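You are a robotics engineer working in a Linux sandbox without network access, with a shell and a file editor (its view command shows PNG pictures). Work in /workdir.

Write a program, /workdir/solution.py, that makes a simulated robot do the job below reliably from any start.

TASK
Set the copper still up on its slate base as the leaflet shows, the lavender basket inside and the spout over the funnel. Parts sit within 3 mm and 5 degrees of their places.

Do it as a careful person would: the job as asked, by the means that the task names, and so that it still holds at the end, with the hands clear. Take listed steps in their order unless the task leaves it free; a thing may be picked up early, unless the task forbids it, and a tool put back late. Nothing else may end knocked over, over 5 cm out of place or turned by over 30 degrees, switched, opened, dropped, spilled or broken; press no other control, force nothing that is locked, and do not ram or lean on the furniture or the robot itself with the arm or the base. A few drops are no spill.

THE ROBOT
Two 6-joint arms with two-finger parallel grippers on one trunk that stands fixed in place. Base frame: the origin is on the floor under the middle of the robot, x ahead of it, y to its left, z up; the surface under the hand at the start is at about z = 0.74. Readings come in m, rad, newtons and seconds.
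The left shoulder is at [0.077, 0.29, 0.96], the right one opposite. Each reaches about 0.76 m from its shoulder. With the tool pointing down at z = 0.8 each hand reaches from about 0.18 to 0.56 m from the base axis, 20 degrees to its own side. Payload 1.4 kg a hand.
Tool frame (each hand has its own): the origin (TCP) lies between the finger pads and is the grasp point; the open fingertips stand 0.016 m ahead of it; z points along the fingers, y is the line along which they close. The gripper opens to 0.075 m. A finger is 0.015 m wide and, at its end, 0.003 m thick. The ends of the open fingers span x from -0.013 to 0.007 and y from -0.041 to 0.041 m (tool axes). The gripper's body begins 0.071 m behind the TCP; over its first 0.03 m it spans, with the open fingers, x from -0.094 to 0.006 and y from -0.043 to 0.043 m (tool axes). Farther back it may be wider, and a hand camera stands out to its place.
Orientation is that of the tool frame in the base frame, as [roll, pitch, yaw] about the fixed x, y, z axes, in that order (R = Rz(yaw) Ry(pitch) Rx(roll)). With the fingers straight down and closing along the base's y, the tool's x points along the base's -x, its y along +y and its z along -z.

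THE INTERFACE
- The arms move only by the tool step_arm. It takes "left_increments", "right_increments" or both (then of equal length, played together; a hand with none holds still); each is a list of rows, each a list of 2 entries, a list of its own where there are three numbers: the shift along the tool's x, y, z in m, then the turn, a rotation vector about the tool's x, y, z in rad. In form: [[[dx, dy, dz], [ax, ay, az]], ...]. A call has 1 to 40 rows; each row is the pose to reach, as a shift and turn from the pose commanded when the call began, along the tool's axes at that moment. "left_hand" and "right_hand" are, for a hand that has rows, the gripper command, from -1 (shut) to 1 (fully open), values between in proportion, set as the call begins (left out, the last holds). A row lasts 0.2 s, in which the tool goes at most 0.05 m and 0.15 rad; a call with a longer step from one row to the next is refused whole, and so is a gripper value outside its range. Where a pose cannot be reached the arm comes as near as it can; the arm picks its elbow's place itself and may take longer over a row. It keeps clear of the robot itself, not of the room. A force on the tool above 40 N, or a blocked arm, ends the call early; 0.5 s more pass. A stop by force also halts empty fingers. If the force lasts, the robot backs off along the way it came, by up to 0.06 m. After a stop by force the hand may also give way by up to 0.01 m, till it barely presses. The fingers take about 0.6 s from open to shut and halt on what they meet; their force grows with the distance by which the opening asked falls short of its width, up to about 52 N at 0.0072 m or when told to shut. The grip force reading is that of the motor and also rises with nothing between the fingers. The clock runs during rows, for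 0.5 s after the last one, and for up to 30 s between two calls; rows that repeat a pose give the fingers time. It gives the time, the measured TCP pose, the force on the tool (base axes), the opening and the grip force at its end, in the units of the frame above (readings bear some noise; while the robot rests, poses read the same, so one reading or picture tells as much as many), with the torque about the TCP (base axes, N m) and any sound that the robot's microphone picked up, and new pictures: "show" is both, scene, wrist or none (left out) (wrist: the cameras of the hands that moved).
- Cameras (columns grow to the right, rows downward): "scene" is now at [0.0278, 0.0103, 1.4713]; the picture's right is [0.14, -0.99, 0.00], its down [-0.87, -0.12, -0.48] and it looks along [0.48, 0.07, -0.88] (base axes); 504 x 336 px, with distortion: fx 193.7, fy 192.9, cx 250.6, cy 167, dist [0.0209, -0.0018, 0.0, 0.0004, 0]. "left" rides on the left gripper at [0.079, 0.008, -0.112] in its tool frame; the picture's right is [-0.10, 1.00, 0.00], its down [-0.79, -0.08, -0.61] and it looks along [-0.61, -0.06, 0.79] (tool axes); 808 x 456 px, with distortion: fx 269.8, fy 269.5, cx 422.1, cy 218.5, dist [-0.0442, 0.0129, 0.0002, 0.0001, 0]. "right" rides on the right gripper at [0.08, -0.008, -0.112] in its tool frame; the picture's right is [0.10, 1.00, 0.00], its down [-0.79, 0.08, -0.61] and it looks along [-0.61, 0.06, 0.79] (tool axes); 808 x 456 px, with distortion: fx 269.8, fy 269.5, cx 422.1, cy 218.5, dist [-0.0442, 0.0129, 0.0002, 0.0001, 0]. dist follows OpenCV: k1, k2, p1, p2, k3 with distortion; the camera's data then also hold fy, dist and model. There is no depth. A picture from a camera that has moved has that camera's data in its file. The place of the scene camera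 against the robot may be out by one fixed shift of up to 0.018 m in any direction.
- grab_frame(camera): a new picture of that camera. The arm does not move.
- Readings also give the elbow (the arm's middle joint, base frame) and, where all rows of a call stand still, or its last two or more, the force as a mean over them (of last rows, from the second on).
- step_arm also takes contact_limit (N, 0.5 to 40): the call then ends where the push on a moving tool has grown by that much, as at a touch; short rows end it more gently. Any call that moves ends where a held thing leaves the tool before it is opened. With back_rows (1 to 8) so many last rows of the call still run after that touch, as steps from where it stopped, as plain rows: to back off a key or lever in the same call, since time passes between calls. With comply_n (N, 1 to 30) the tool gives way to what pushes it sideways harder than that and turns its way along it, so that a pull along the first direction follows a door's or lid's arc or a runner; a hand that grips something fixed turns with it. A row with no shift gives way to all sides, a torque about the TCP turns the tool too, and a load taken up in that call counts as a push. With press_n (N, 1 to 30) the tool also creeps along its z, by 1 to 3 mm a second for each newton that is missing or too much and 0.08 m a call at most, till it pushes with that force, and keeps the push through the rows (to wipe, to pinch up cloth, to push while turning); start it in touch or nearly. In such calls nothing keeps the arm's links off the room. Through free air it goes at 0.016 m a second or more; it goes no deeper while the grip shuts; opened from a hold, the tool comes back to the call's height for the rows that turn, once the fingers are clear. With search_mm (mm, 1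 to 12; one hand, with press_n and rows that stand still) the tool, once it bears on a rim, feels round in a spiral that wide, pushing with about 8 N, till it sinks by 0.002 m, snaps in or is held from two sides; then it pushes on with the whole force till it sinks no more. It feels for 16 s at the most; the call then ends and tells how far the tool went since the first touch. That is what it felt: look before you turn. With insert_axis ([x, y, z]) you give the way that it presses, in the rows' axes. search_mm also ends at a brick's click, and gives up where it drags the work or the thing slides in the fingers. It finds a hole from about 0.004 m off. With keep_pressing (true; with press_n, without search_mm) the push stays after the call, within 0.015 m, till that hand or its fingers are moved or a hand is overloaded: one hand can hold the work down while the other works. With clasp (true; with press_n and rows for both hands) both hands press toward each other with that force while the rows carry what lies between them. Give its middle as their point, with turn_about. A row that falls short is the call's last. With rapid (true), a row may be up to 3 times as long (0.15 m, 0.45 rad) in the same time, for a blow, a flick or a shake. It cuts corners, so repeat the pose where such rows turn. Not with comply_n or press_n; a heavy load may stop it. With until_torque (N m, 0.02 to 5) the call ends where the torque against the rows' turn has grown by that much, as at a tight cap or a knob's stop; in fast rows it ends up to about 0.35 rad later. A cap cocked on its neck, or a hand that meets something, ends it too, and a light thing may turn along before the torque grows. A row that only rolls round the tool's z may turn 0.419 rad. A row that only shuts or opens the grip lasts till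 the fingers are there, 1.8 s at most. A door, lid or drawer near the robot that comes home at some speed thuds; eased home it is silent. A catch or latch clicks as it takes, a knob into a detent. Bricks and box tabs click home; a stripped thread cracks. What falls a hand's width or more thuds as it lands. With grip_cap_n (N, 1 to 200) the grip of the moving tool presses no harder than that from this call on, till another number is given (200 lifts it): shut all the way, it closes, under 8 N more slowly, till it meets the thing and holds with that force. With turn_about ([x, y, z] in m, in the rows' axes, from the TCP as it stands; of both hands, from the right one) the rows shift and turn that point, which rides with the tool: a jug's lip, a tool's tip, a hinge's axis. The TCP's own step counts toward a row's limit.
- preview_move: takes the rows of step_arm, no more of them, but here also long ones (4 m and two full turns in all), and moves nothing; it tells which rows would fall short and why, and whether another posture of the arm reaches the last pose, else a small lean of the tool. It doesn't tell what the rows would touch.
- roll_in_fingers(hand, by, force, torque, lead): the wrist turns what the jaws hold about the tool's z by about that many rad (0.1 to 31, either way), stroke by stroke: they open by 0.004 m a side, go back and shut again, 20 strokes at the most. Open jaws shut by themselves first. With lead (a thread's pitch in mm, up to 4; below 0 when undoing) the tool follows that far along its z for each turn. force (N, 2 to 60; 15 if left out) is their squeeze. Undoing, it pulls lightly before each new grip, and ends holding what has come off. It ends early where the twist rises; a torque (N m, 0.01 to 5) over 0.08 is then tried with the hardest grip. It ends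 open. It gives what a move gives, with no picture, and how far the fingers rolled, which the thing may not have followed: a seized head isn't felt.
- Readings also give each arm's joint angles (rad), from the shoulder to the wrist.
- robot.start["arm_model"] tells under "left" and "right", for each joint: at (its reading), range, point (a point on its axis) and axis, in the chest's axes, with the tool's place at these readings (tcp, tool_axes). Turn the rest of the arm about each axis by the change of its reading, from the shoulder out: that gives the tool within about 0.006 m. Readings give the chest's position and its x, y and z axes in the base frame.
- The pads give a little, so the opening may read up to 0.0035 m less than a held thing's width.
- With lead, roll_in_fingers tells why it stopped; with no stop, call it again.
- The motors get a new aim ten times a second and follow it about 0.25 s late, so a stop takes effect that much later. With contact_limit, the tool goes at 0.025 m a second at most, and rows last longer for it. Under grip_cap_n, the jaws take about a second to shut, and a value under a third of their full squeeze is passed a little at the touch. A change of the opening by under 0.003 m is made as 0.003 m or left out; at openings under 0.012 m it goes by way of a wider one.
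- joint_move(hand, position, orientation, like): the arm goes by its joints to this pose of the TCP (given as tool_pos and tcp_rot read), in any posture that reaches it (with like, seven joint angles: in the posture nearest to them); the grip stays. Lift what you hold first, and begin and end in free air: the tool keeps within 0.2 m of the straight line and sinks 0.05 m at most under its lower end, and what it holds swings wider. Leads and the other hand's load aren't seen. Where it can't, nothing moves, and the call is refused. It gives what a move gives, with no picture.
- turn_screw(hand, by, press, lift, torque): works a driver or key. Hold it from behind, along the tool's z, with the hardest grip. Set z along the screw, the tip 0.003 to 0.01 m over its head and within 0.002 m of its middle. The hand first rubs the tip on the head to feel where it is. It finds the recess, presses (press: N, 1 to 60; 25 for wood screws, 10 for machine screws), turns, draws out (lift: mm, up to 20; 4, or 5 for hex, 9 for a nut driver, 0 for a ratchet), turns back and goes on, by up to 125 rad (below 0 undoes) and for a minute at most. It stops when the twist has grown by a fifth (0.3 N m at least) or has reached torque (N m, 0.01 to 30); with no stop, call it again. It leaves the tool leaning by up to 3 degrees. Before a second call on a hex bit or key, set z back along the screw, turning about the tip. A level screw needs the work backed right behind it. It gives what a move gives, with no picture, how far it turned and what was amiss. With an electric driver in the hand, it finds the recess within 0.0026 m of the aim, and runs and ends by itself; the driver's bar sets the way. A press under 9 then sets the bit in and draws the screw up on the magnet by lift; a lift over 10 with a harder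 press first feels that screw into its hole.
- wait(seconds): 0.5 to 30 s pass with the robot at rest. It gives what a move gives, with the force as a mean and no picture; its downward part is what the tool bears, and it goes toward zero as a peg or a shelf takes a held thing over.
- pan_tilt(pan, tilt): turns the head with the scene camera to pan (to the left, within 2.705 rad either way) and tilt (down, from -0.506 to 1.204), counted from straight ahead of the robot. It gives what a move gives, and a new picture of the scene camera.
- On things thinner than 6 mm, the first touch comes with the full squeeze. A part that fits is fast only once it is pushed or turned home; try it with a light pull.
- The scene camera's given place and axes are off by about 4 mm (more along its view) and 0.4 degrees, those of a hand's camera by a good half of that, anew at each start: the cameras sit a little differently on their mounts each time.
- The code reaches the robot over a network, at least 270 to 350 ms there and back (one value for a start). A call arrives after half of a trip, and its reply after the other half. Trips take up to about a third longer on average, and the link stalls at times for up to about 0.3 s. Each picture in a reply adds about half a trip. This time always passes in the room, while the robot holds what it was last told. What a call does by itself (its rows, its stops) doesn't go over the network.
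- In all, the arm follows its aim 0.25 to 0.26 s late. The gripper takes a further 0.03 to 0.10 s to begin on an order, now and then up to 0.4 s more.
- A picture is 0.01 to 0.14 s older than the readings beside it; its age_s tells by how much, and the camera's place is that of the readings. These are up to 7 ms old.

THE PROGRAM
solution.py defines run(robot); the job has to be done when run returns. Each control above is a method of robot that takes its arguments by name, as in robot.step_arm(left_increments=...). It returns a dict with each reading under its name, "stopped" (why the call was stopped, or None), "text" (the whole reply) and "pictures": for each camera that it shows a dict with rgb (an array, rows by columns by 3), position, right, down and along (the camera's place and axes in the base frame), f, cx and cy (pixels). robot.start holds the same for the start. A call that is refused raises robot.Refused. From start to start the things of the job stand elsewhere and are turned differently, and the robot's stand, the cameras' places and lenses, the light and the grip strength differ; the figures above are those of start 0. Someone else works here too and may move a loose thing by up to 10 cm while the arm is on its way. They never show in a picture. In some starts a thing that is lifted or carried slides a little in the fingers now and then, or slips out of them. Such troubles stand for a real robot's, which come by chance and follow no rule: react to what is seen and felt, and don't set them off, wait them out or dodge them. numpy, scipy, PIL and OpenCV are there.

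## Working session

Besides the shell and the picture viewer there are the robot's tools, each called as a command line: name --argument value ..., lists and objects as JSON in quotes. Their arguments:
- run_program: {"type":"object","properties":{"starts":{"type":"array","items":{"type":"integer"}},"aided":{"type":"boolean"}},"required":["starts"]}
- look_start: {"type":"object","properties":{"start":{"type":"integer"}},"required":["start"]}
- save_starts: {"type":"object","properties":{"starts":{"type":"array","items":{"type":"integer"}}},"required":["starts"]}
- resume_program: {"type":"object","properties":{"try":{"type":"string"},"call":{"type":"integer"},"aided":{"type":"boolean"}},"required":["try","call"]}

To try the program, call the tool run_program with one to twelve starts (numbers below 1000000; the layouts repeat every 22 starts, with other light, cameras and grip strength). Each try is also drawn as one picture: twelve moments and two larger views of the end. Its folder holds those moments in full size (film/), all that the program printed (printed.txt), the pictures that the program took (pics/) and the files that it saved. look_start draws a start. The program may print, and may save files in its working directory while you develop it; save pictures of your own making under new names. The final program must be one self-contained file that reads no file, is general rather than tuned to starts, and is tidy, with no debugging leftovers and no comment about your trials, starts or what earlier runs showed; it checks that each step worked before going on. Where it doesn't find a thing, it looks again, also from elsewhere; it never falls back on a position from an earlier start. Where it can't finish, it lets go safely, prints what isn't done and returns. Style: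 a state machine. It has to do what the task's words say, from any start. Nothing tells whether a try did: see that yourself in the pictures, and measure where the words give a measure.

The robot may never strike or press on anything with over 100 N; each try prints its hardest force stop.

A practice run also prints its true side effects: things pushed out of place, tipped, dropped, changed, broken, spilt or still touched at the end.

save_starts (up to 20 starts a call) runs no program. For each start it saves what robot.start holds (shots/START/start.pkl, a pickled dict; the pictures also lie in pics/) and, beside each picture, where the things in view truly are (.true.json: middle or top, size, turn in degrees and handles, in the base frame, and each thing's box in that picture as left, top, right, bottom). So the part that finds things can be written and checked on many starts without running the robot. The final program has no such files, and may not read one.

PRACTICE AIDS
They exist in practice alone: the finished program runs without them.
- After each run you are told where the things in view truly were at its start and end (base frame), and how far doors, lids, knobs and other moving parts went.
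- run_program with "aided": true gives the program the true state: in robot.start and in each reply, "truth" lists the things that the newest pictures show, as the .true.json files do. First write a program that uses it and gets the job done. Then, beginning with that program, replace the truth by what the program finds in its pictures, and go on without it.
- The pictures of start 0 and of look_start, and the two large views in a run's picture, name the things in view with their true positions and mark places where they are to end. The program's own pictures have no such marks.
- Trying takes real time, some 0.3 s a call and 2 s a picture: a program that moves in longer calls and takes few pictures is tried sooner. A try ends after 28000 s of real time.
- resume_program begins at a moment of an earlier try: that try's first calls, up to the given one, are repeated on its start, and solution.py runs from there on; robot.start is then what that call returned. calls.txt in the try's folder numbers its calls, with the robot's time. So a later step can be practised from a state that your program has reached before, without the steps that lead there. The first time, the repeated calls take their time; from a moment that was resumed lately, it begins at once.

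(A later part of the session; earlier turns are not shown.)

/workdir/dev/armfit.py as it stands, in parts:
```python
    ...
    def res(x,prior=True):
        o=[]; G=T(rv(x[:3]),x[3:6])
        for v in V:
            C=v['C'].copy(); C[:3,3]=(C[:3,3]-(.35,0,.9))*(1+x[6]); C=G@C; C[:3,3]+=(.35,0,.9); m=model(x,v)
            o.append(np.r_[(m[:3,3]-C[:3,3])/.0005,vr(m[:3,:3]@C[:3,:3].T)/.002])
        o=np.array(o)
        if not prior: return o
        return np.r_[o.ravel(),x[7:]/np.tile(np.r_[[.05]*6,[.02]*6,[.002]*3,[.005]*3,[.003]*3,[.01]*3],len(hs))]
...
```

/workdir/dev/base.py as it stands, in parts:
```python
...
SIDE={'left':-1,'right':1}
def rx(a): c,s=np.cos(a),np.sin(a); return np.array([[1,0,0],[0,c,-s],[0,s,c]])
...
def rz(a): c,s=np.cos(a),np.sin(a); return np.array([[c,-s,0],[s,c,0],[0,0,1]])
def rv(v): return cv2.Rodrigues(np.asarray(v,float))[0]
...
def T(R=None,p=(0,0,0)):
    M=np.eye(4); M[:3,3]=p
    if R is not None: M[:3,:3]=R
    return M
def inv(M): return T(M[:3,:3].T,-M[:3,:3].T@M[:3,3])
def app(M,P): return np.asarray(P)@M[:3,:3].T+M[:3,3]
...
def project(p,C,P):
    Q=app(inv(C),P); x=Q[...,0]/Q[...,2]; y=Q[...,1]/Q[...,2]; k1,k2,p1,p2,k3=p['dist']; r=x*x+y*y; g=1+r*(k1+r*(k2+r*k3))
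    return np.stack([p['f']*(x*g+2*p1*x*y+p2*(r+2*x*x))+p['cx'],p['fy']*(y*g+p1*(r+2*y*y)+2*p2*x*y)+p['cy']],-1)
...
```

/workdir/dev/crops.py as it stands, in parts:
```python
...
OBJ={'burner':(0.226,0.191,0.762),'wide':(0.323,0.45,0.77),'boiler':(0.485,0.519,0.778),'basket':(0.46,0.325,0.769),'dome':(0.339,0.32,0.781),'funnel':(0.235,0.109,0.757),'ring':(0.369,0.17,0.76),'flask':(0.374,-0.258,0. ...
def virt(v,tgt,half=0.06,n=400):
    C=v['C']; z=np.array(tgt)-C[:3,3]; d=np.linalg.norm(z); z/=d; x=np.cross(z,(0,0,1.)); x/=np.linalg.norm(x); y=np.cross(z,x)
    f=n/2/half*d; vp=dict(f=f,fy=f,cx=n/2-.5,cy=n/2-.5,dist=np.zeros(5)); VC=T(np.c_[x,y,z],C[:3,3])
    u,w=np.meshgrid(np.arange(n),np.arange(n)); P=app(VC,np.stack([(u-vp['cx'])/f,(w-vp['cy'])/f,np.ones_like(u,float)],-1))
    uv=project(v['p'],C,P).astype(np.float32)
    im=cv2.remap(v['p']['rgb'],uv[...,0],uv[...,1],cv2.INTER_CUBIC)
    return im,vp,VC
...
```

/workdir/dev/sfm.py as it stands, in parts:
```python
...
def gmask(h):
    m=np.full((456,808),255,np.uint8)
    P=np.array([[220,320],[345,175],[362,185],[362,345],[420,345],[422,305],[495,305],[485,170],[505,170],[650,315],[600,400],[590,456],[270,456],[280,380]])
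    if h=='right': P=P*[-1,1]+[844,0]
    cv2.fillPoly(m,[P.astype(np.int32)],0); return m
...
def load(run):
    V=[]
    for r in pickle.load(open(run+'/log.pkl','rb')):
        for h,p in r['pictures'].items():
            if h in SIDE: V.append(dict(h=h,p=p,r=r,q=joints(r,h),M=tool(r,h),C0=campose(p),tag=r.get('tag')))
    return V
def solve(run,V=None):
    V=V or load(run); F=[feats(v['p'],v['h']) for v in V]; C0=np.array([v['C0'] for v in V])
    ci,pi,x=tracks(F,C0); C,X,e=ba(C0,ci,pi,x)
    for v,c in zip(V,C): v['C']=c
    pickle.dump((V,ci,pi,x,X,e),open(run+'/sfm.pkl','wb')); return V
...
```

View /workdir/tmp/b.png

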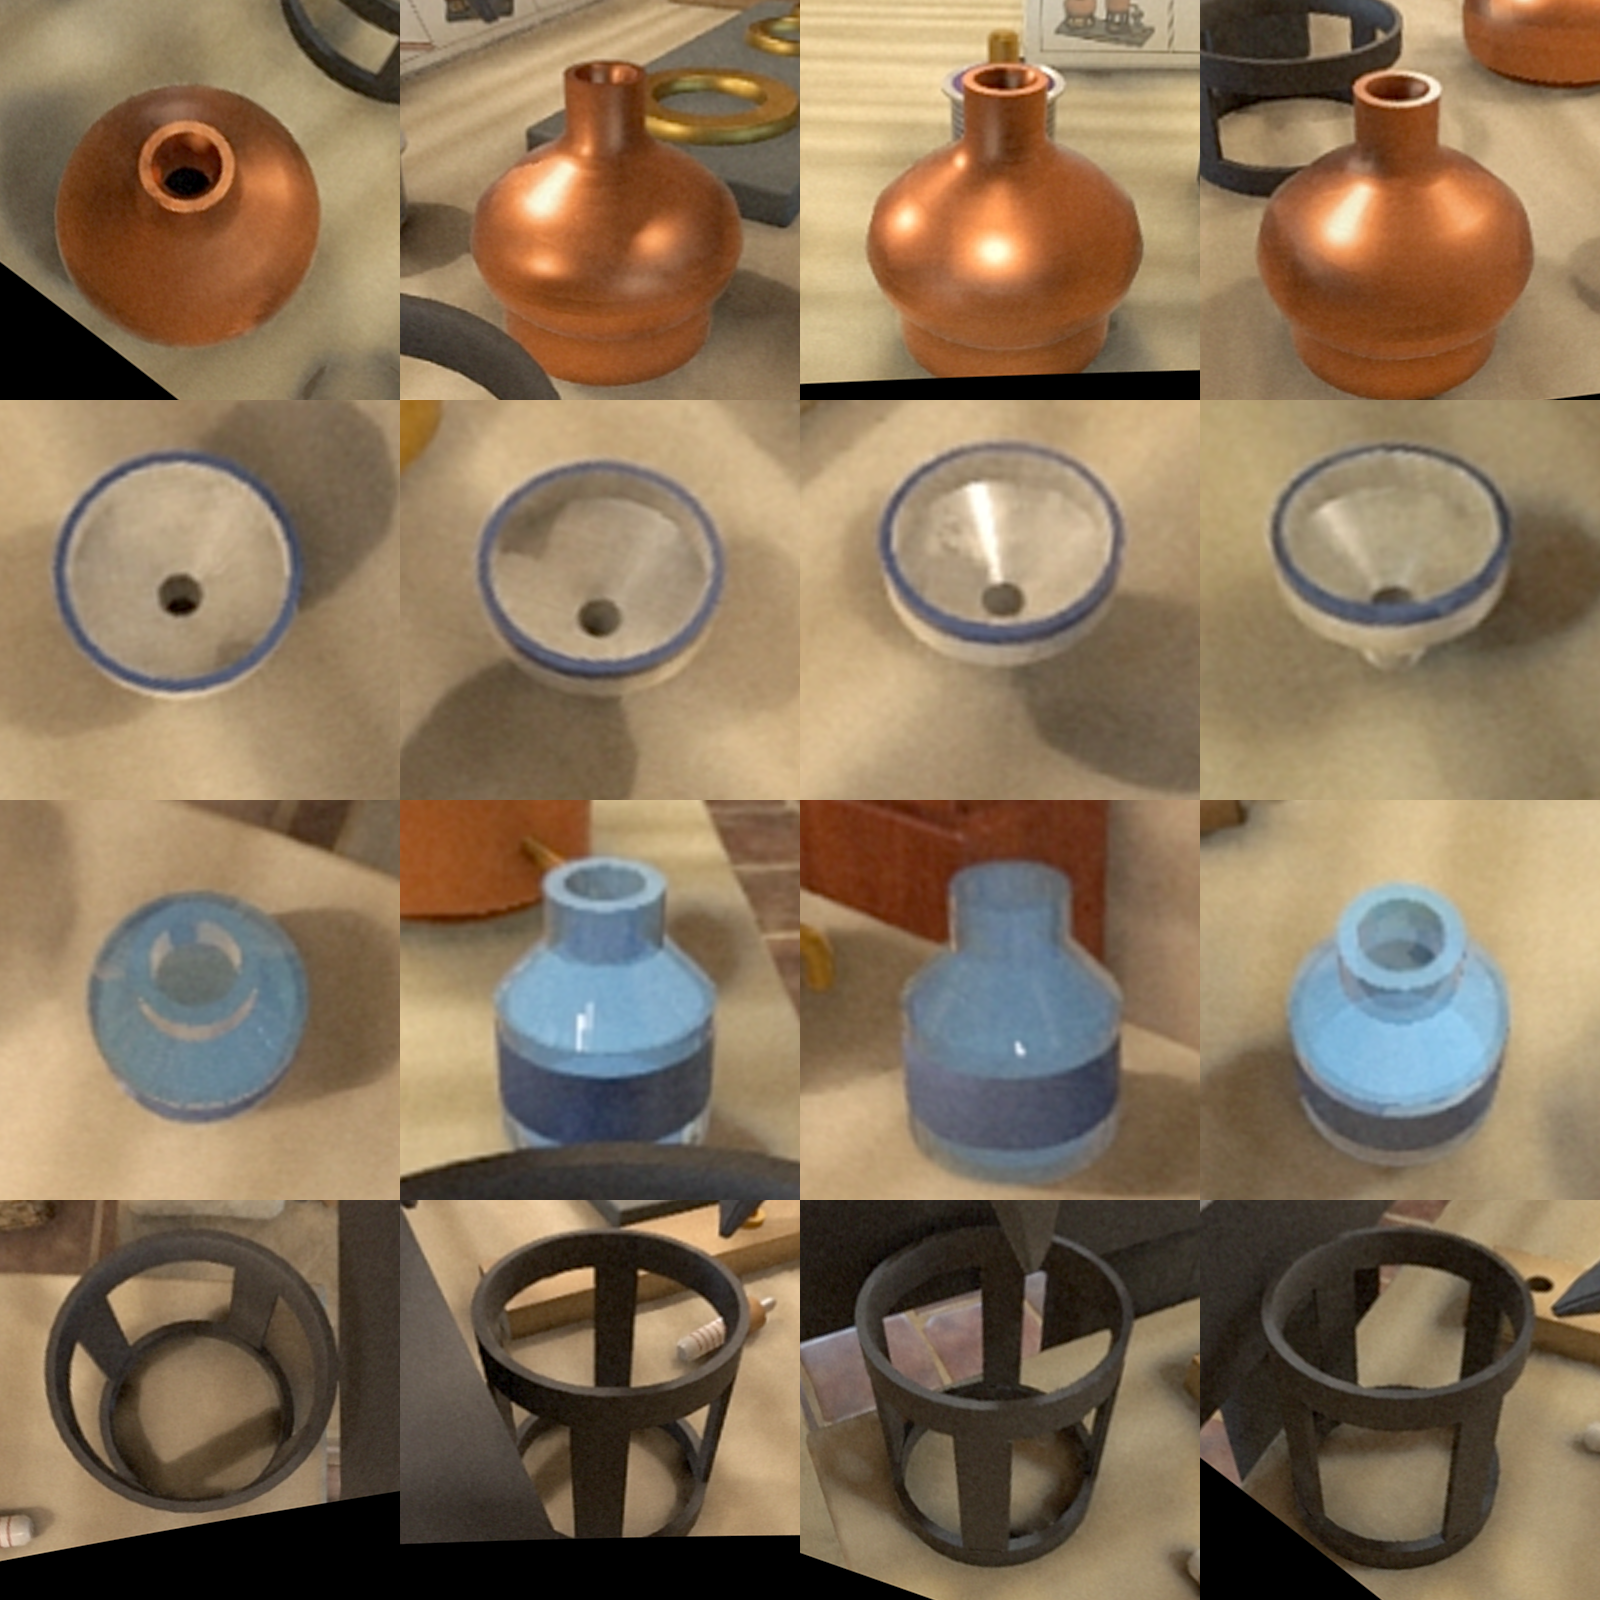

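View /workdir/tmp/a.png

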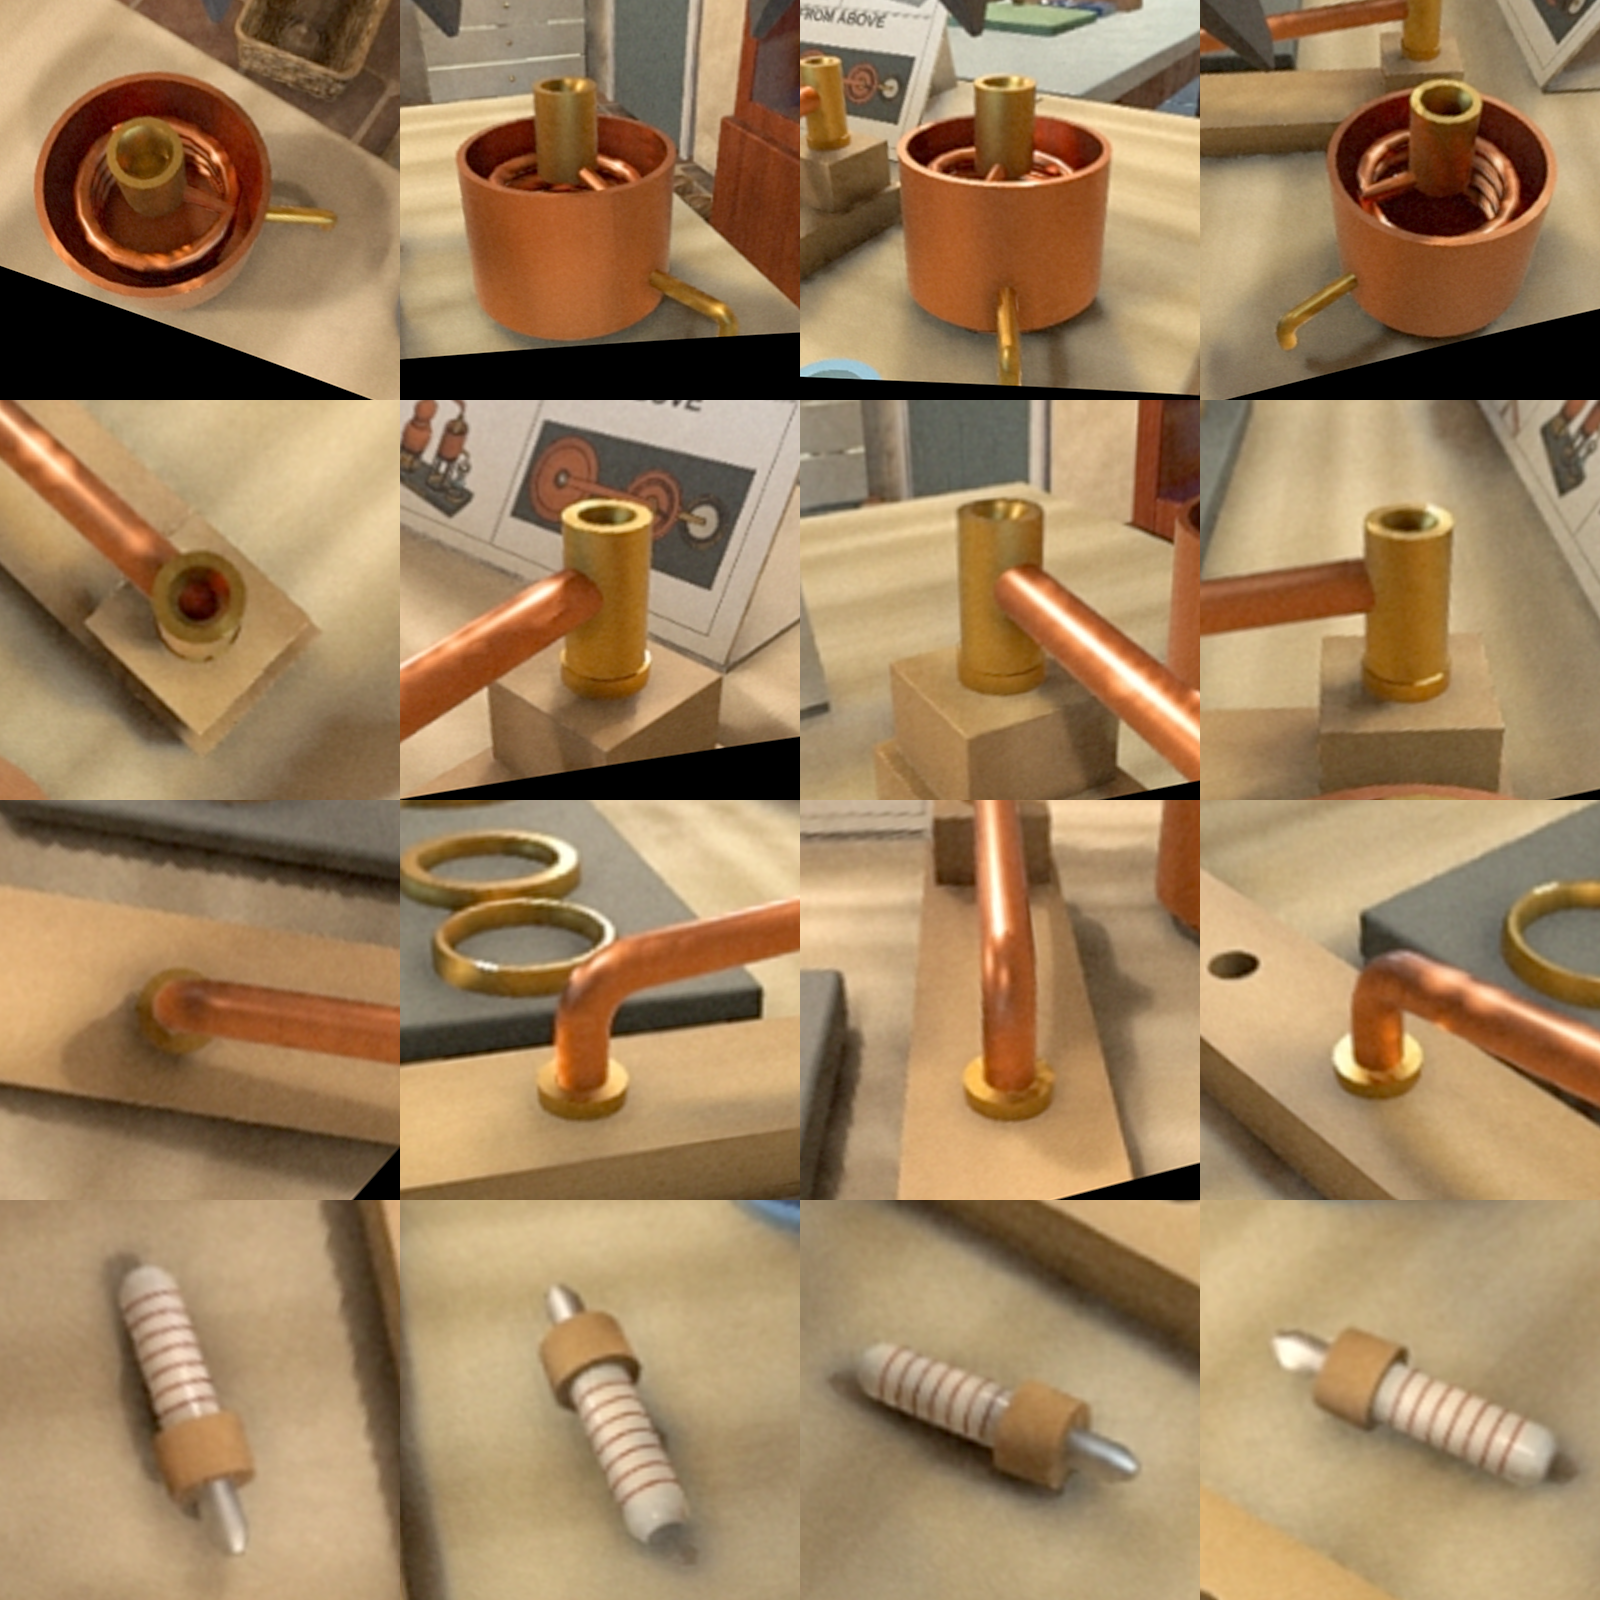

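```bash
cd /workdir; cat > dev/mesh.py <<'E'
from base import *
MM=0.001
def lathe(profile,n=48,at=np.eye(4)):
    """profile rows: r, z (mm), material of the band that follows; anticlockwise round the solid."""
    rz_=np.array([p[:2] for p in profile],float)*MM; a=np.arange(n)*2*np.pi/n
    G=np.stack([rz_[:,:1]*np.cos(a),rz_[:,:1]*np.sin(a),rz_[:,1:]+0*a],-1)
    mats=[];m=None
    for p in profile[:-1]:
        m=p[2] if len(p)>2 else m; mats.append(m)
    return app(at,G),mats
def box(lo,hi,mat,at=np.eye(4)):
    (a,b,c),(d,e,f)=np.array(lo)*MM,np.array(hi)*MM; q=np.array([(a,b),(d,b),(d,e),(a,e)]); mid=np.tile(q.mean(0),(4,1))
    return app(at,np.array([np.c_[xy,[z]*4] for xy,z in ((mid,c),(q,c),(q,f),(mid,f))])),[mat]*3
def tube(path,r,mat,n=24):
    P=np.array([(x,0,z) for x,z in path],float)*MM; t=np.diff(P,axis=0); t/=np.linalg.norm(t,axis=1,keepdims=True); t=np.vstack([t[:1],t[:-1]+t[1:],t[-1:]]); t/=np.linalg.norm(t,axis=1,keepdims=True)
    a=np.arange(n)*2*np.pi/n; y=np.array([0,1.,0]); u=np.cross(y,t)
    G=P[:,None]+r*MM*(u[:,None]*np.cos(a)[:,None]+y*np.sin(a)[:,None])
    G=np.concatenate([np.tile(P[0],(1,n,1)),G,np.tile(P[-1],(1,n,1))]); return G,[mat]*(len(G)-1)
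class Mesh:
    def __init__(s,*pieces):
        Q=[];E=[];EF=[];M=[];PI=[]; nq=0
        for k,(G,mats) in enumerate(pieces):
            r,n=G.shape[:2]; N=np.roll(G,-1,1); ids=nq+np.arange((r-1)*n).reshape(r-1,n); nq+=ids.size
            Q.append(np.stack([G[:-1],N[:-1],N[1:],G[1:]],2).reshape(-1,4,3)); M+=[m for m in mats for _ in range(n)]; PI+=[k]*ids.size
            E+=[np.stack([G[1:-1],N[1:-1]],2).reshape(-1,2,3),np.stack([G[:-1],G[1:]],2).reshape(-1,2,3)]
            EF+=[np.stack([ids[:-1],ids[1:]],-1).reshape(-1,2),np.stack([np.roll(ids,1,1),ids],-1).reshape(-1,2)]
            if np.allclose(G[0],G[-1]): E.append(np.stack([G[0],N[0]],1)); EF.append(np.stack([ids[-1],ids[0]],-1))
        s.quads=np.concatenate(Q); s.edges=np.concatenate(E); s.faces=np.concatenate(EF); s.mat=np.array(M); s.piece=np.array(PI)
        n=np.cross(s.quads[:,2]-s.quads[:,0],s.quads[:,3]-s.quads[:,1]); s.area=np.linalg.norm(n,axis=1)/2; s.normal=n/(2*s.area[:,None]+1e-15); s.mid=s.quads.mean(1)
        a,b=s.faces.T; s.crease=((s.normal[a]*s.normal[b]).sum(1)<0.6)|(s.mat[a]!=s.mat[b])
        V=s.quads.reshape(-1,3); s.centre=(V.min(0)+V.max(0))/2; s.radius=np.linalg.norm(V-s.centre,axis=1).max()
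    def cast(s,eye,P):
        """first face on the rays from eye through P; distance as share of the way to P"""
        h=((s.mid-eye)*s.normal).sum(1); f=np.flatnonzero(h<0); Q=s.quads[f]-eye; d=(P-eye).astype(np.float32)
        if not len(f) or not len(d): return np.full(len(d),np.inf),np.zeros(len(d),int)
        W=np.cross(Q,np.roll(Q,-1,1)).astype(np.float32)
        ins=d@W[:,0].T<=0
        for k in (1,2,3): ins&=d@W[:,k].T<=0
        i,j=np.nonzero(ins); t=h[f[j]]/np.minimum((d[i]*s.normal[f[j]]).sum(1),-1e-12)
        o=np.argsort(-t); best=np.full(len(d),np.inf); face=np.zeros(len(d),int); best[i[o]]=t[o]; face[i[o]]=f[j[o]]
        return best,face
    def outline(s,eye,step,creases=True):
        front=((eye-s.mid)*s.normal).sum(1)>0; a,b=front[s.faces.T]
        e=np.flatnonzero((a!=b)|(a&s.crease&creases)); E=s.edges[e]; ray=E.mean(1)-eye; dist=np.linalg.norm(ray,axis=1)
        n=np.cross(E[:,1]-E[:,0],ray/dist[:,None]); L=np.linalg.norm(n,axis=1); cum=np.cumsum(L/dist)
        pos=np.arange(step/2,cum[-1],step); k=np.searchsorted(cum,pos); t=1-(cum[k]-pos)/(L/dist)[k]
        P=E[k,0]+t[:,None]*(E[k,1]-E[k,0]); n=n[k]/L[k,None]; e=e[k]; f=np.where(a[e],s.faces[e,0],s.faces[e,1])
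        n*=np.where(((P-s.mid[f])*n).sum(1)<0,-1,1)[:,None]; sil=a[e]!=b[e]
        hit,behind=s.cast(eye,P+n*2e-4); ok=hit>1-0.0012/dist[k]
        return dict(P=P[ok],n=n[ok],sil=sil[ok],face=f[ok],outer=np.isinf(hit[ok]),behind=behind[ok],e=e[ok],t=t[ok])
def planes(rgb):
    f=rgb.astype(np.float32); r,g,b=f[...,0],f[...,1],f[...,2]
    return np.dstack([(r+g+b)/3,(r-g)*1.2,(g-b)*1.2])
def profiles(img,uv,nrm,reach,step=0.5):
    s=np.arange(-reach-1,reach+1+step/2,step); tan=nrm[:,::-1]*(1,-1); acc=0
    for o in (-1,0,1):
        xy=((uv+o*tan)[:,None]+s[:,None]*nrm[:,None]).astype(np.float32)
        acc=acc+cv2.remap(img,xy[...,0],xy[...,1],cv2.INTER_CUBIC,borderMode=cv2.BORDER_REPLICATE)/3
    return s,acc
def edges(img,uv,nrm,reach):
    s,p=profiles(img,uv,nrm,reach)
    g=np.linalg.norm(p[:,3:]-p[:,:-3],axis=2); c=(s[3:]+s[:-3])/2
    lum=p[:,:,0].mean(1,keepdims=True)+30
    a,b,d=g[:,:-2],g[:,1:-1],g[:,2:]; peak=(b>a)&(b>=d)
    off=c[1:-1]+np.where(peak,0.25*(a-d)/np.minimum(a-2*b+d,-1e-6),0)
    st=np.where(peak,b/lum,0); o=np.argsort(-st,axis=1)[:,:4]
    return np.take_along_axis(off,o,1),np.take_along_axis(st,o,1)
E
cat > dev/shapes0.py <<'E'
from mesh import *
def legs(p,n=4):
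    return [box((p['l0'],-p['lw'],p['hb']-.5),(p['l1'],p['lw'],p['ht']+.5),'iron',T(rz(k*2*np.pi/n+p['la']*D))) for k in range(n)]
def stand(p,R,H):
    return [lathe([(p['bi'],0,'iron'),(p['bo'],0),(p['bo'],p['hb']),(p['bi'],p['hb']),(p['bi'],0)]),
     lathe([(p['ti0'],p['ht'],'iron'),(R,p['ht']),(R,H),(p['ti'],H),(p['ti0'],p['hc']),(p['ti0'],p['ht'])])]+legs(p)
def ring(x,ri,ro,z0,z1): return lathe([(ri,z0,'brass'),(ro,z0),(ro,z1),(ri,z1),(ri,z0)],at=T(None,(x*MM,0,0)))
def bend(x0,z0,x1,z1,r,z2):
    d=np.array([x1-x0,z1-z0]); d/=np.linalg.norm(d); c=np.array([x1,z1]); a=c-d*r; b=c+(0,-r)
    return [(x0,z0)]+[tuple((1-t)**2*a+2*t*(1-t)*c+t*t*b) for t in (0,.25,.5,.75,1)]+[(x1,z2)]
SH={
'base':(dict(h=20,x1=-87,i1=26.5,o1=41,x2=53,i2=24,o2=31,x3=118,i3=23.5,o3=27.5,top=26,lx=157.5,ly=65),lambda p:[box((-p['lx'],-p['ly'],0),(p['lx'],p['ly'],p['h']),'slate')]+[ring(p['x%d'%k],p['i%d'%k],p['o%d'%k],p['h'],p['top']) for k in (1,2,3)]),
'burner':(dict(r0=22,z1=3,R=25,z2=20,r3=21,z3=27,z4=31,rn=6.5,z5=37,rw=3,H=44),lambda p:[lathe([(0,0,'brass'),(p['r0'],0),(p['R'],p['z1']),(p['R'],p['z2']),(p['r3'],p['z3']),(p['rn'],p['z4']),(p['rn'],p['z5']),(p['rw'],p['z5'],'white'),(p['rw'],p['H']),(0,p['H'])])]),
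'wide':(dict(bi=43,bo=48,hb=10,ht=48,ti0=44,ti=48,hc=52,l0=44,l1=48,lw=8,la=45,R=51,H=60),lambda p:stand(p,p['R'],p['H'])),
'tall':(dict(bi=33,bo=37,hb=10,ht=78,ti0=34,ti=37.5,hc=82,l0=33,l1=37,lw=6.5,la=45,R=40.5,H=90),lambda p:stand(p,p['R'],p['H'])),
'boiler':(dict(r0=38,r1=48,z1=10,r2=54,z2=21,R=56,z3=32,r4=54,z4=44,r5=46,z5=54,r6=34,z6=61,zl=62,rn=26.5,ri=24,H=77),lambda p:[lathe([(0,0,'copper'),(p['r0'],0),(p['r1'],p['z1']),(p['r2'],p['z2']),(p['R'],p['z3']),(p['r4'],p['z4']),(p['r5'],p['z5']),(p['r6'],p['z6']),(p['r6'],p['zl']),(p['rn'],p['zl']),(p['rn'],p['H']),(p['ri'],p['H']),(p['ri'],20),(0,20)])]),
'basket':(dict(r0=20,z1=4,R=23,zf=33,zt=35,rf=28,rl=23,zl=38,rs=3.5,zk=43,rk=7,zc=57,rc=5,H=59),lambda p:[lathe([(0,0,'steel'),(p['r0'],0),(p['R'],p['z1']),(p['R'],p['zf']),(p['rf'],p['zf']),(p['rf'],p['zt']),(p['rl'],p['zt'],'lavender'),(p['rs'],p['zl'],'brass'),(p['rs'],p['zk']),(p['rk'],p['zk']),(p['rk'],p['zc']),(p['rc'],p['H']),(0,p['H'])])]),
'dome':(dict(rb=33,zb=14,r1=39,z1=24,R=43.5,z2=36,r3=39,z3=47,r4=27,z4=57,rn=11.5,z5=66,ri=9,rh=6,zh=79,H=83),lambda p:[lathe([(0,30,'copper'),(29,30),(29,0),(p['rb'],0),(p['rb'],p['zb']),(p['r1'],p['z1']),(p['R'],p['z2']),(p['r3'],p['z3']),(p['r4'],p['z4']),(p['rn'],p['z5']),(p['rn'],p['H']),(p['ri'],p['H']),(p['rh'],p['zh']),(p['rh'],60),(0,60)])]),
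'flask':(dict(R=22,za=7,zb=25,zs=30,rn=11,zn=43,ri=7.5,H=56),lambda p:[lathe([(0,0,'glass'),(p['R'],0),(p['R'],p['za'],'navy'),(p['R'],p['zb'],'glass'),(p['R'],p['zs']),(p['rn'],p['zn']),(p['rn'],p['H']),(p['ri'],p['H']),(p['ri'],40),(0,40)])]),
'funnel':(dict(rs=5,zs=12,zc=26,R=20.5,zb=32,Rb=21,ri=19,rh=3.5,zh=13,H=34),lambda p:[lathe([(p['rh'],0,'white'),(p['rs'],0),(p['rs'],p['zs']),(p['R'],p['zc']),(p['R'],p['zb'],'navy'),(p['Rb'],p['H']),(p['ri'],p['H'],'white'),(p['ri'],p['zc']),(p['rh'],p['zh']),(p['rh'],0)])]),
'pot':(dict(r0=31,z0=8,R=41.5,Hp=70,ri=38.5,rt=11,ti=8.5,H=90,zs=22,xs=72,zs1=16,zs2=6,rs=3),lambda p:[lathe([(0,0,'copper'),(p['r0'],0),(p['r0'],p['z0']),(p['R'],p['z0']),(p['R'],p['Hp']),(p['ri'],p['Hp']),(p['ri'],15),(0,15)]),lathe([(0,50,'brass'),(p['rt'],50),(p['rt'],p['H']),(p['ti'],p['H']),(6,p['H']-4),(6,70),(0,70)]),tube(bend(40,p['zs'],p['xs'],p['zs1'],5,p['zs2']),p['rs'],'brass',12)]),
'pipe':(dict(rh=9.5,rc=10.5,hc=4,H=40,ri=6.5,zt=26,L=140,z1=4,rb=14,rt=6,ze=-25,re=10.5,he=4),lambda p:[lathe([(0,-13,'brass'),(3,-13),(5,-9),(5,0),(p['rc'],0),(p['rc'],p['hc']),(p['rh'],p['hc']),(p['rh'],p['H']),(p['ri'],p['H']),(4.5,p['H']-3),(4.5,20),(0,20)],32),tube(bend(7,p['zt'],p['L'],p['z1'],p['rb'],p['ze']+2),p['rt'],'copper'),lathe([(0,-13,'brass'),(3,-13),(5,-9),(5,0),(p['re'],0),(p['re'],p['he']),(0,p['he'])],32,T(None,(p['L']*MM,0,p['ze']*MM)))]),
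'thermo':(dict(r0=1.5,z1=5,rs=4,zc=14,rc=9.5,zd=25,rg=6,zg=58,rt=3,H=62),lambda p:[lathe([(0,0,'steel'),(p['r0'],0),(p['rs'],p['z1']),(p['rs'],p['zc'],'cork'),(p['rc'],p['zc']),(p['rc'],p['zd']),(p['rg'],p['zd'],'white'),(p['rg'],p['zg']),(p['rt'],p['H']),(0,p['H'])],24)]),
}
E
cat > dev/shapefit.py <<'E'
from crops import *
from shapes0 import *
import os
def contour(v,mesh,M,step=2.5):
    eye=app(inv(M),v['C'][:3,3]); o=mesh.outline(eye,step/270); P=app(M,o['P']); n=o['n']@M[:3,:3].T
    uv=project(v['p'],v['C'],P); d=(project(v['p'],v['C'],P+n*1e-4)-uv)
    ray=P-v['C'][:3,3]; tg=np.cross(ray,n); tg/=np.linalg.norm(tg,axis=1,keepdims=True); t=project(v['p'],v['C'],P+tg*1e-4)-uv; nr=t[:,::-1]*(1,-1); nr/=np.linalg.norm(nr,axis=1,keepdims=True); sc=(nr*d).sum(1)/1e-4; nr*=np.sign(sc)[:,None]
    Q=app(inv(v['C']),P); ok=(uv[:,0]>4)&(uv[:,0]<803)&(uv[:,1]>4)&(uv[:,1]<451)&(Q[:,2]>.05)&(np.abs(Q[:,:2]).max(1)<2*Q[:,2])
    ok[ok]=GM[v['h']][uv[ok,1].astype(int),uv[ok,0].astype(int)]>0
    o.update(W=P,g=n*np.abs(sc)[:,None],uv=uv,nr=nr); return {k:a[ok] for k,a in o.items()}
GM={h:gmask(h) for h in SIDE}
def draw(v,mesh,M,tgt,half,n=400,gam=.75):
    im,vp,VC=virt(v,tgt,half,n); im=np.ascontiguousarray(((im/255.)**gam*255).astype(np.uint8))
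    o=mesh.outline(app(inv(M),v['C'][:3,3]),1.5/270); uv=project(vp,VC,app(M,o['P']))
    for (a,b),s in zip(uv,o['sil']): cv2.circle(im,(int(a*16),int(b*16)),14,(0,255,0) if s else (0,160,255),-1,cv2.LINE_AA,4)
    return im
def shapefit(name,items,p,fixed=(),reach=(5,4,3,3,2,2,2,1.5,1.5),ps=3,camsig=(.0007,.002),pose_sig=None):
    """items: list of (pose M (modified in place), pose sigma(6), views)"""
    p=dict(p); keys=[k for k in p if k not in fixed]; p0=dict(p); fn=SH[name][1]
    views=[(i,v) for i,(M,sg,vs) in enumerate(items) for v in vs]; nk=len(keys); n=nk+6*len(items)+6*len(views); x=np.zeros(n)
    sig=np.r_[[ps]*nk,np.concatenate([it[1] for it in items]),np.tile(np.repeat(camsig,3),len(views))]
    views=[(i,dict(v,C=v['C'].copy(),img=planes(v['p']['rgb']))) for i,v in views]
    for R in reach:
        mesh=Mesh(*fn(p)); dE=np.array([(Mesh(*fn({**p,k:p[k]+.01})).edges-mesh.edges)/.01 for k in keys]).reshape(nk,len(mesh.edges),2,3)
        H=np.diag(sig**-2.); g=x/sig**2; res=[]
        for k,(i,v) in enumerate(views):
            M=items[i][0]; o=contour(v,mesh,M)
            if len(o['uv'])<10: continue
            off,st=edges(v['img'],o['uv'],o['nr'],R); w=np.minimum(np.maximum(st-.04,0),.25)**1.5*np.exp(-.5*(off/(R/2.5))**2); j=w.argmax(1); ii=np.arange(len(j)); d=off[ii,j]; w=w[ii,j]; w=w/(w+.01)/(1+(d/(R/3))**2)
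            dP=dE[:,o['e'],0]*(1-o['t'][:,None])+dE[:,o['e'],1]*o['t'][:,None]; J=np.zeros((len(d),nk+12))
            J[:,:nk]=((dP@M[:3,:3].T)*o['g']).sum(2).T
            J[:,nk:nk+6]=np.c_[o['g'],np.cross(o['W']-M[:3,3],o['g'])]; J[:,nk+6:]=-np.c_[o['g'],np.cross(o['W']-v['C'][:3,3],o['g'])]
            idx=np.r_[np.arange(nk),nk+6*i+np.arange(6),nk+6*len(items)+6*k+np.arange(6)]
            H[np.ix_(idx,idx)]+=J.T@(J*w[:,None])/.5**2; g[idx]-=J.T@(w*d)/.5**2; res.append(d[w>.3])
        dx=-np.linalg.solve(H,g); x+=dx
        for k,u in zip(keys,dx): p[k]+=u
        for M,u in zip([it[0] for it in items]+[v['C'] for _,v in views],dx[nk:].reshape(-1,6)): M[:3,3]+=u[:3]; M[:3,:3]=rv(u[3:])@M[:3,:3]
    sd=np.sqrt(np.diag(np.linalg.inv(H)))
    print(name,'rms %.2f'%np.concatenate(res).std(),len(views),'views',' '.join('%s=%.1f%s'%(k,p[k],'' if s<.3 else '(%.1f)'%s) for k,s in zip(keys,sd)))
    return p,views
def upright(x,y,yaw,z=0.74): return T(rz(yaw*D),(x,y,z))
POSE3={'base':upright(.369,.082,-90),'burner':upright(.226,.191,0),'wide':upright(.323,.45,80),'boiler':upright(.485,.519,0),'basket':upright(.46,.325,0),'dome':upright(.339,.32,0),'flask':upright(.374,-.258,0),'funnel':upright(.235,.109,0),'tall':upright(.211,-.245,-75),'pot':upright(.486,-.233,-148)@T(None,(-.017,0,0)),'pipe':upright(.505,-.122,180,.785),'thermo':T(rz(-81*D)@rx(96*D),(.307,-.191,.749))@T(None,(0,0,-.031))}
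E
cat > tmp/m.py <<'E'
import sys; sys.path.insert(0,'dev')
from shapefit import *
V,V5=pickle.load(open('tmp/V3.pkl','rb'))
M=POSE3['base'].copy()
t=time.time()
p,views=shapefit('base',[(M,np.r_[.005,.005,.005,.02,.02,.02],V5+[v for v in V if v['tag'] in('ring','rings')])],SH['base'][0],reach=(10,8,6,5,4,3,3,2,2,1.5))
print(M,time.time()-t)
mesh=Mesh(*SH['base'][1](p)); 
ims=[draw(v,mesh,M,OBJ[v['tag']],.075) for _,v in views if v['tag']]
cv2.imwrite('tmp/a.png',np.vstack([np.hstack(ims[:4]),np.hstack(ims[4:8])])[...,::-1])
E
python3 tmp/m.py
```

```text
base rms 0.29 56 views h=14.8 x1=-92.4 i1=28.0 o1=43.1 x2=47.9 i2=26.7 o2=32.9 x3=118.3 i3=25.9 o3=26.2 top=24.5 lx=157.4 ly=64.9
[[-0.0062  0.9999  0.0132  0.3697]
 [-1.     -0.0063  0.003   0.0794]
 [ 0.003  -0.0132  0.9999  0.7389]
 [ 0.      0.      0.      1.    ]] 6.192581653594971
```

View /workdir/tmp/a.png

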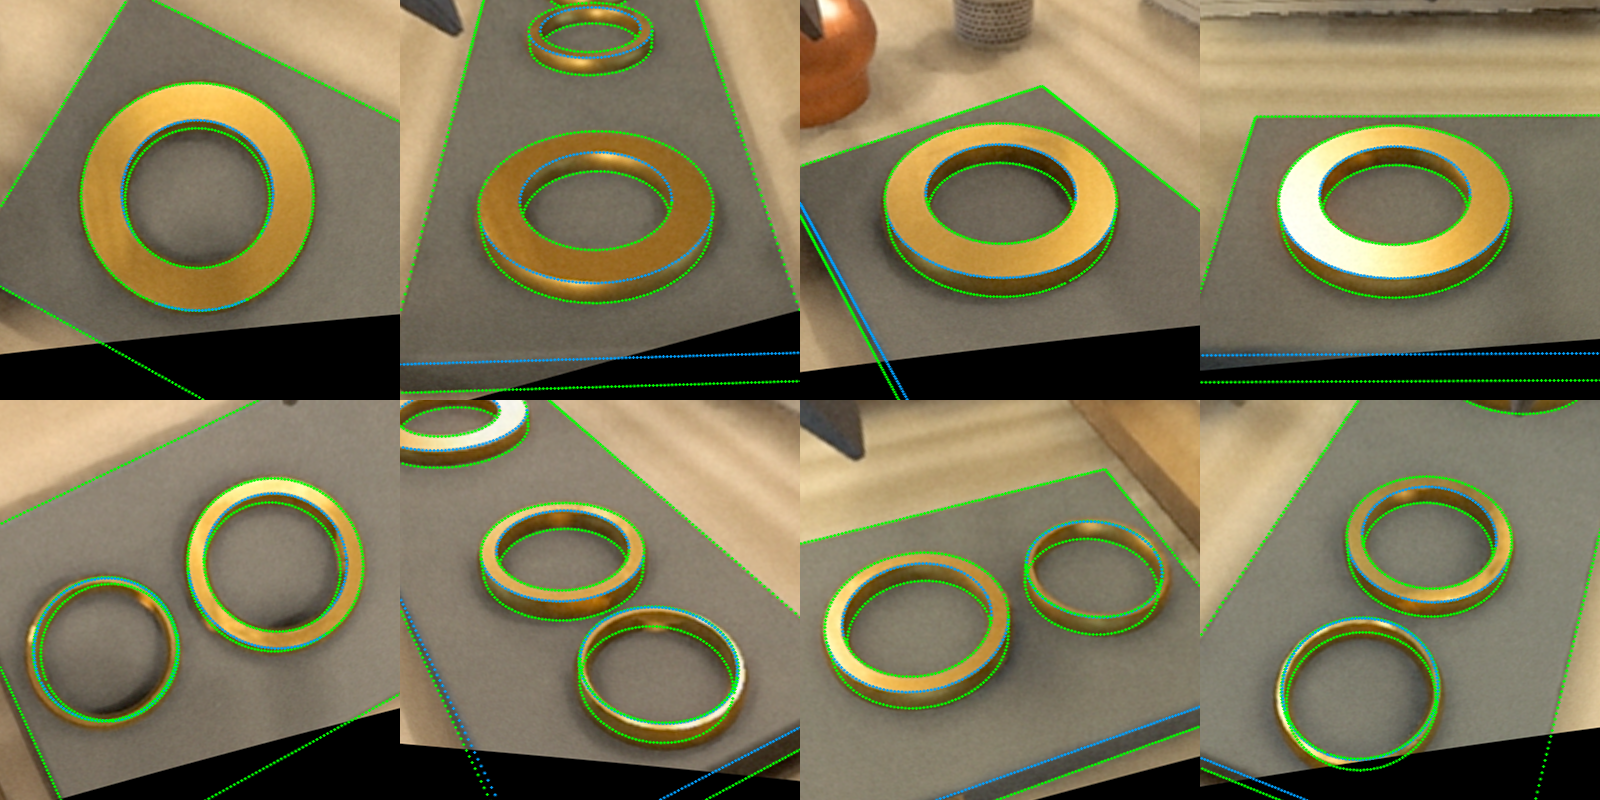

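```bash
cd /workdir; cat > tmp/m.py <<'E'
import sys; sys.path.insert(0,'dev')
from shapefit import *
V,V5=pickle.load(open('tmp/V3.pkl','rb'))
rows=[]
for a in sys.argv[1:]:
    n,half=a.split(':'); M=POSE3[n].copy(); M[:3,3]+=(.001,-.002,-.001)
    ctr=app(M,Mesh(*SH[n][1](SH[n][0])).centre)
    vs=[v for v in V if v['tag'] and v['tag'].startswith(n)]
    for v in V+V5:
        if v['tag'] in('grip','own') or any(v is u for u in vs): continue
        Q=app(inv(v['C']),ctr)
        if Q[2]<.1 or np.linalg.norm(Q)>.3: continue
        uv=project(v['p'],v['C'],ctr)
        if 30<uv[0]<780 and 30<uv[1]<420 and GM[v['h']][int(uv[1]),int(uv[0])]: vs.append(v)
    it=[(M,np.r_[.004,.004,.003,.01,.01,.05] if n!='thermo' else np.r_[.004,.004,.003,.05,.05,.05],vs)]
    shapefit(n,it,SH[n][0],fixed=list(SH[n][0]),reach=(8,6,5,4),camsig=(.0003,.001))
    p,views=shapefit(n,it,SH[n][0],fixed=('H',) if n!='pipe' else (),reach=(6,5,4,4,3,3,2,2,2,1.5,1.5),ps=1.5)
    print('   pose',M[:3,3],vr(M[:3,:3]@POSE3[n][:3,:3].T)/D)
    mesh=Mesh(*SH[n][1](p))
    ims=[draw(v,mesh,M,OBJ[v['tag']] if n=='pipe' else ctr,float(half)) for _,v in views[:8 if n=='pipe' else 4]]
    for i in range(0,len(ims),4): rows.append(np.hstack(ims[i:i+4]))
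cv2.imwrite('tmp/a.png',np.vstack(rows)[...,::-1])
E
python3 tmp/m.py burner:.04 wide:.07 boiler:.07 basket:.045
```

```text
burner rms 0.64 13 views 
burner rms 0.24 13 views r0=22.0(1.5) z1=1.6 R=24.8 z2=21.7 r3=20.8(0.4) z3=27.2(0.4) z4=30.2 rn=6.9 z5=37.9 rw=3.1
   pose [0.2263 0.1877 0.7392] [-0.1046  0.8369 -3.4283]
wide rms 0.91 8 views 
wide rms 0.22 8 views bi=46.5 bo=50.6 hb=12.4 ht=46.9 ti0=46.5 ti=47.6 hc=58.4 l0=47.1 l1=49.9 lw=8.0 la=44.5 R=50.5
   pose [0.3206 0.4477 0.7358] [-0.0463  0.7811  0.9173]
boiler rms 0.87 5 views 
boiler rms 0.32 5 views r0=37.1(0.7) r1=47.8(1.2) z1=10.2(1.1) r2=54.1 z2=16.3(0.3) R=55.1 z3=30.0(0.6) r4=52.8 z4=42.8(0.3) r5=44.9(0.3) z5=54.5(0.3) r6=34.0 z6=61.7 zl=63.0 rn=27.4 ri=24.9
   pose [0.4824 0.516  0.7334] [-1.443   1.8623  3.6621]
basket rms 0.90 8 views 
basket rms 0.34 8 views r0=17.7(0.4) z1=6.5(0.3) R=23.7 zf=34.6(0.3) zt=34.6(0.3) rf=27.9 rl=23.4 zl=40.1(0.4) rs=3.6 zk=42.0(0.3) rk=6.3 zc=55.9(0.3) rc=0.1(0.8)
   pose [0.4589 0.323  0.737 ] [ 0.0093  3.7011 -1.3612]
```

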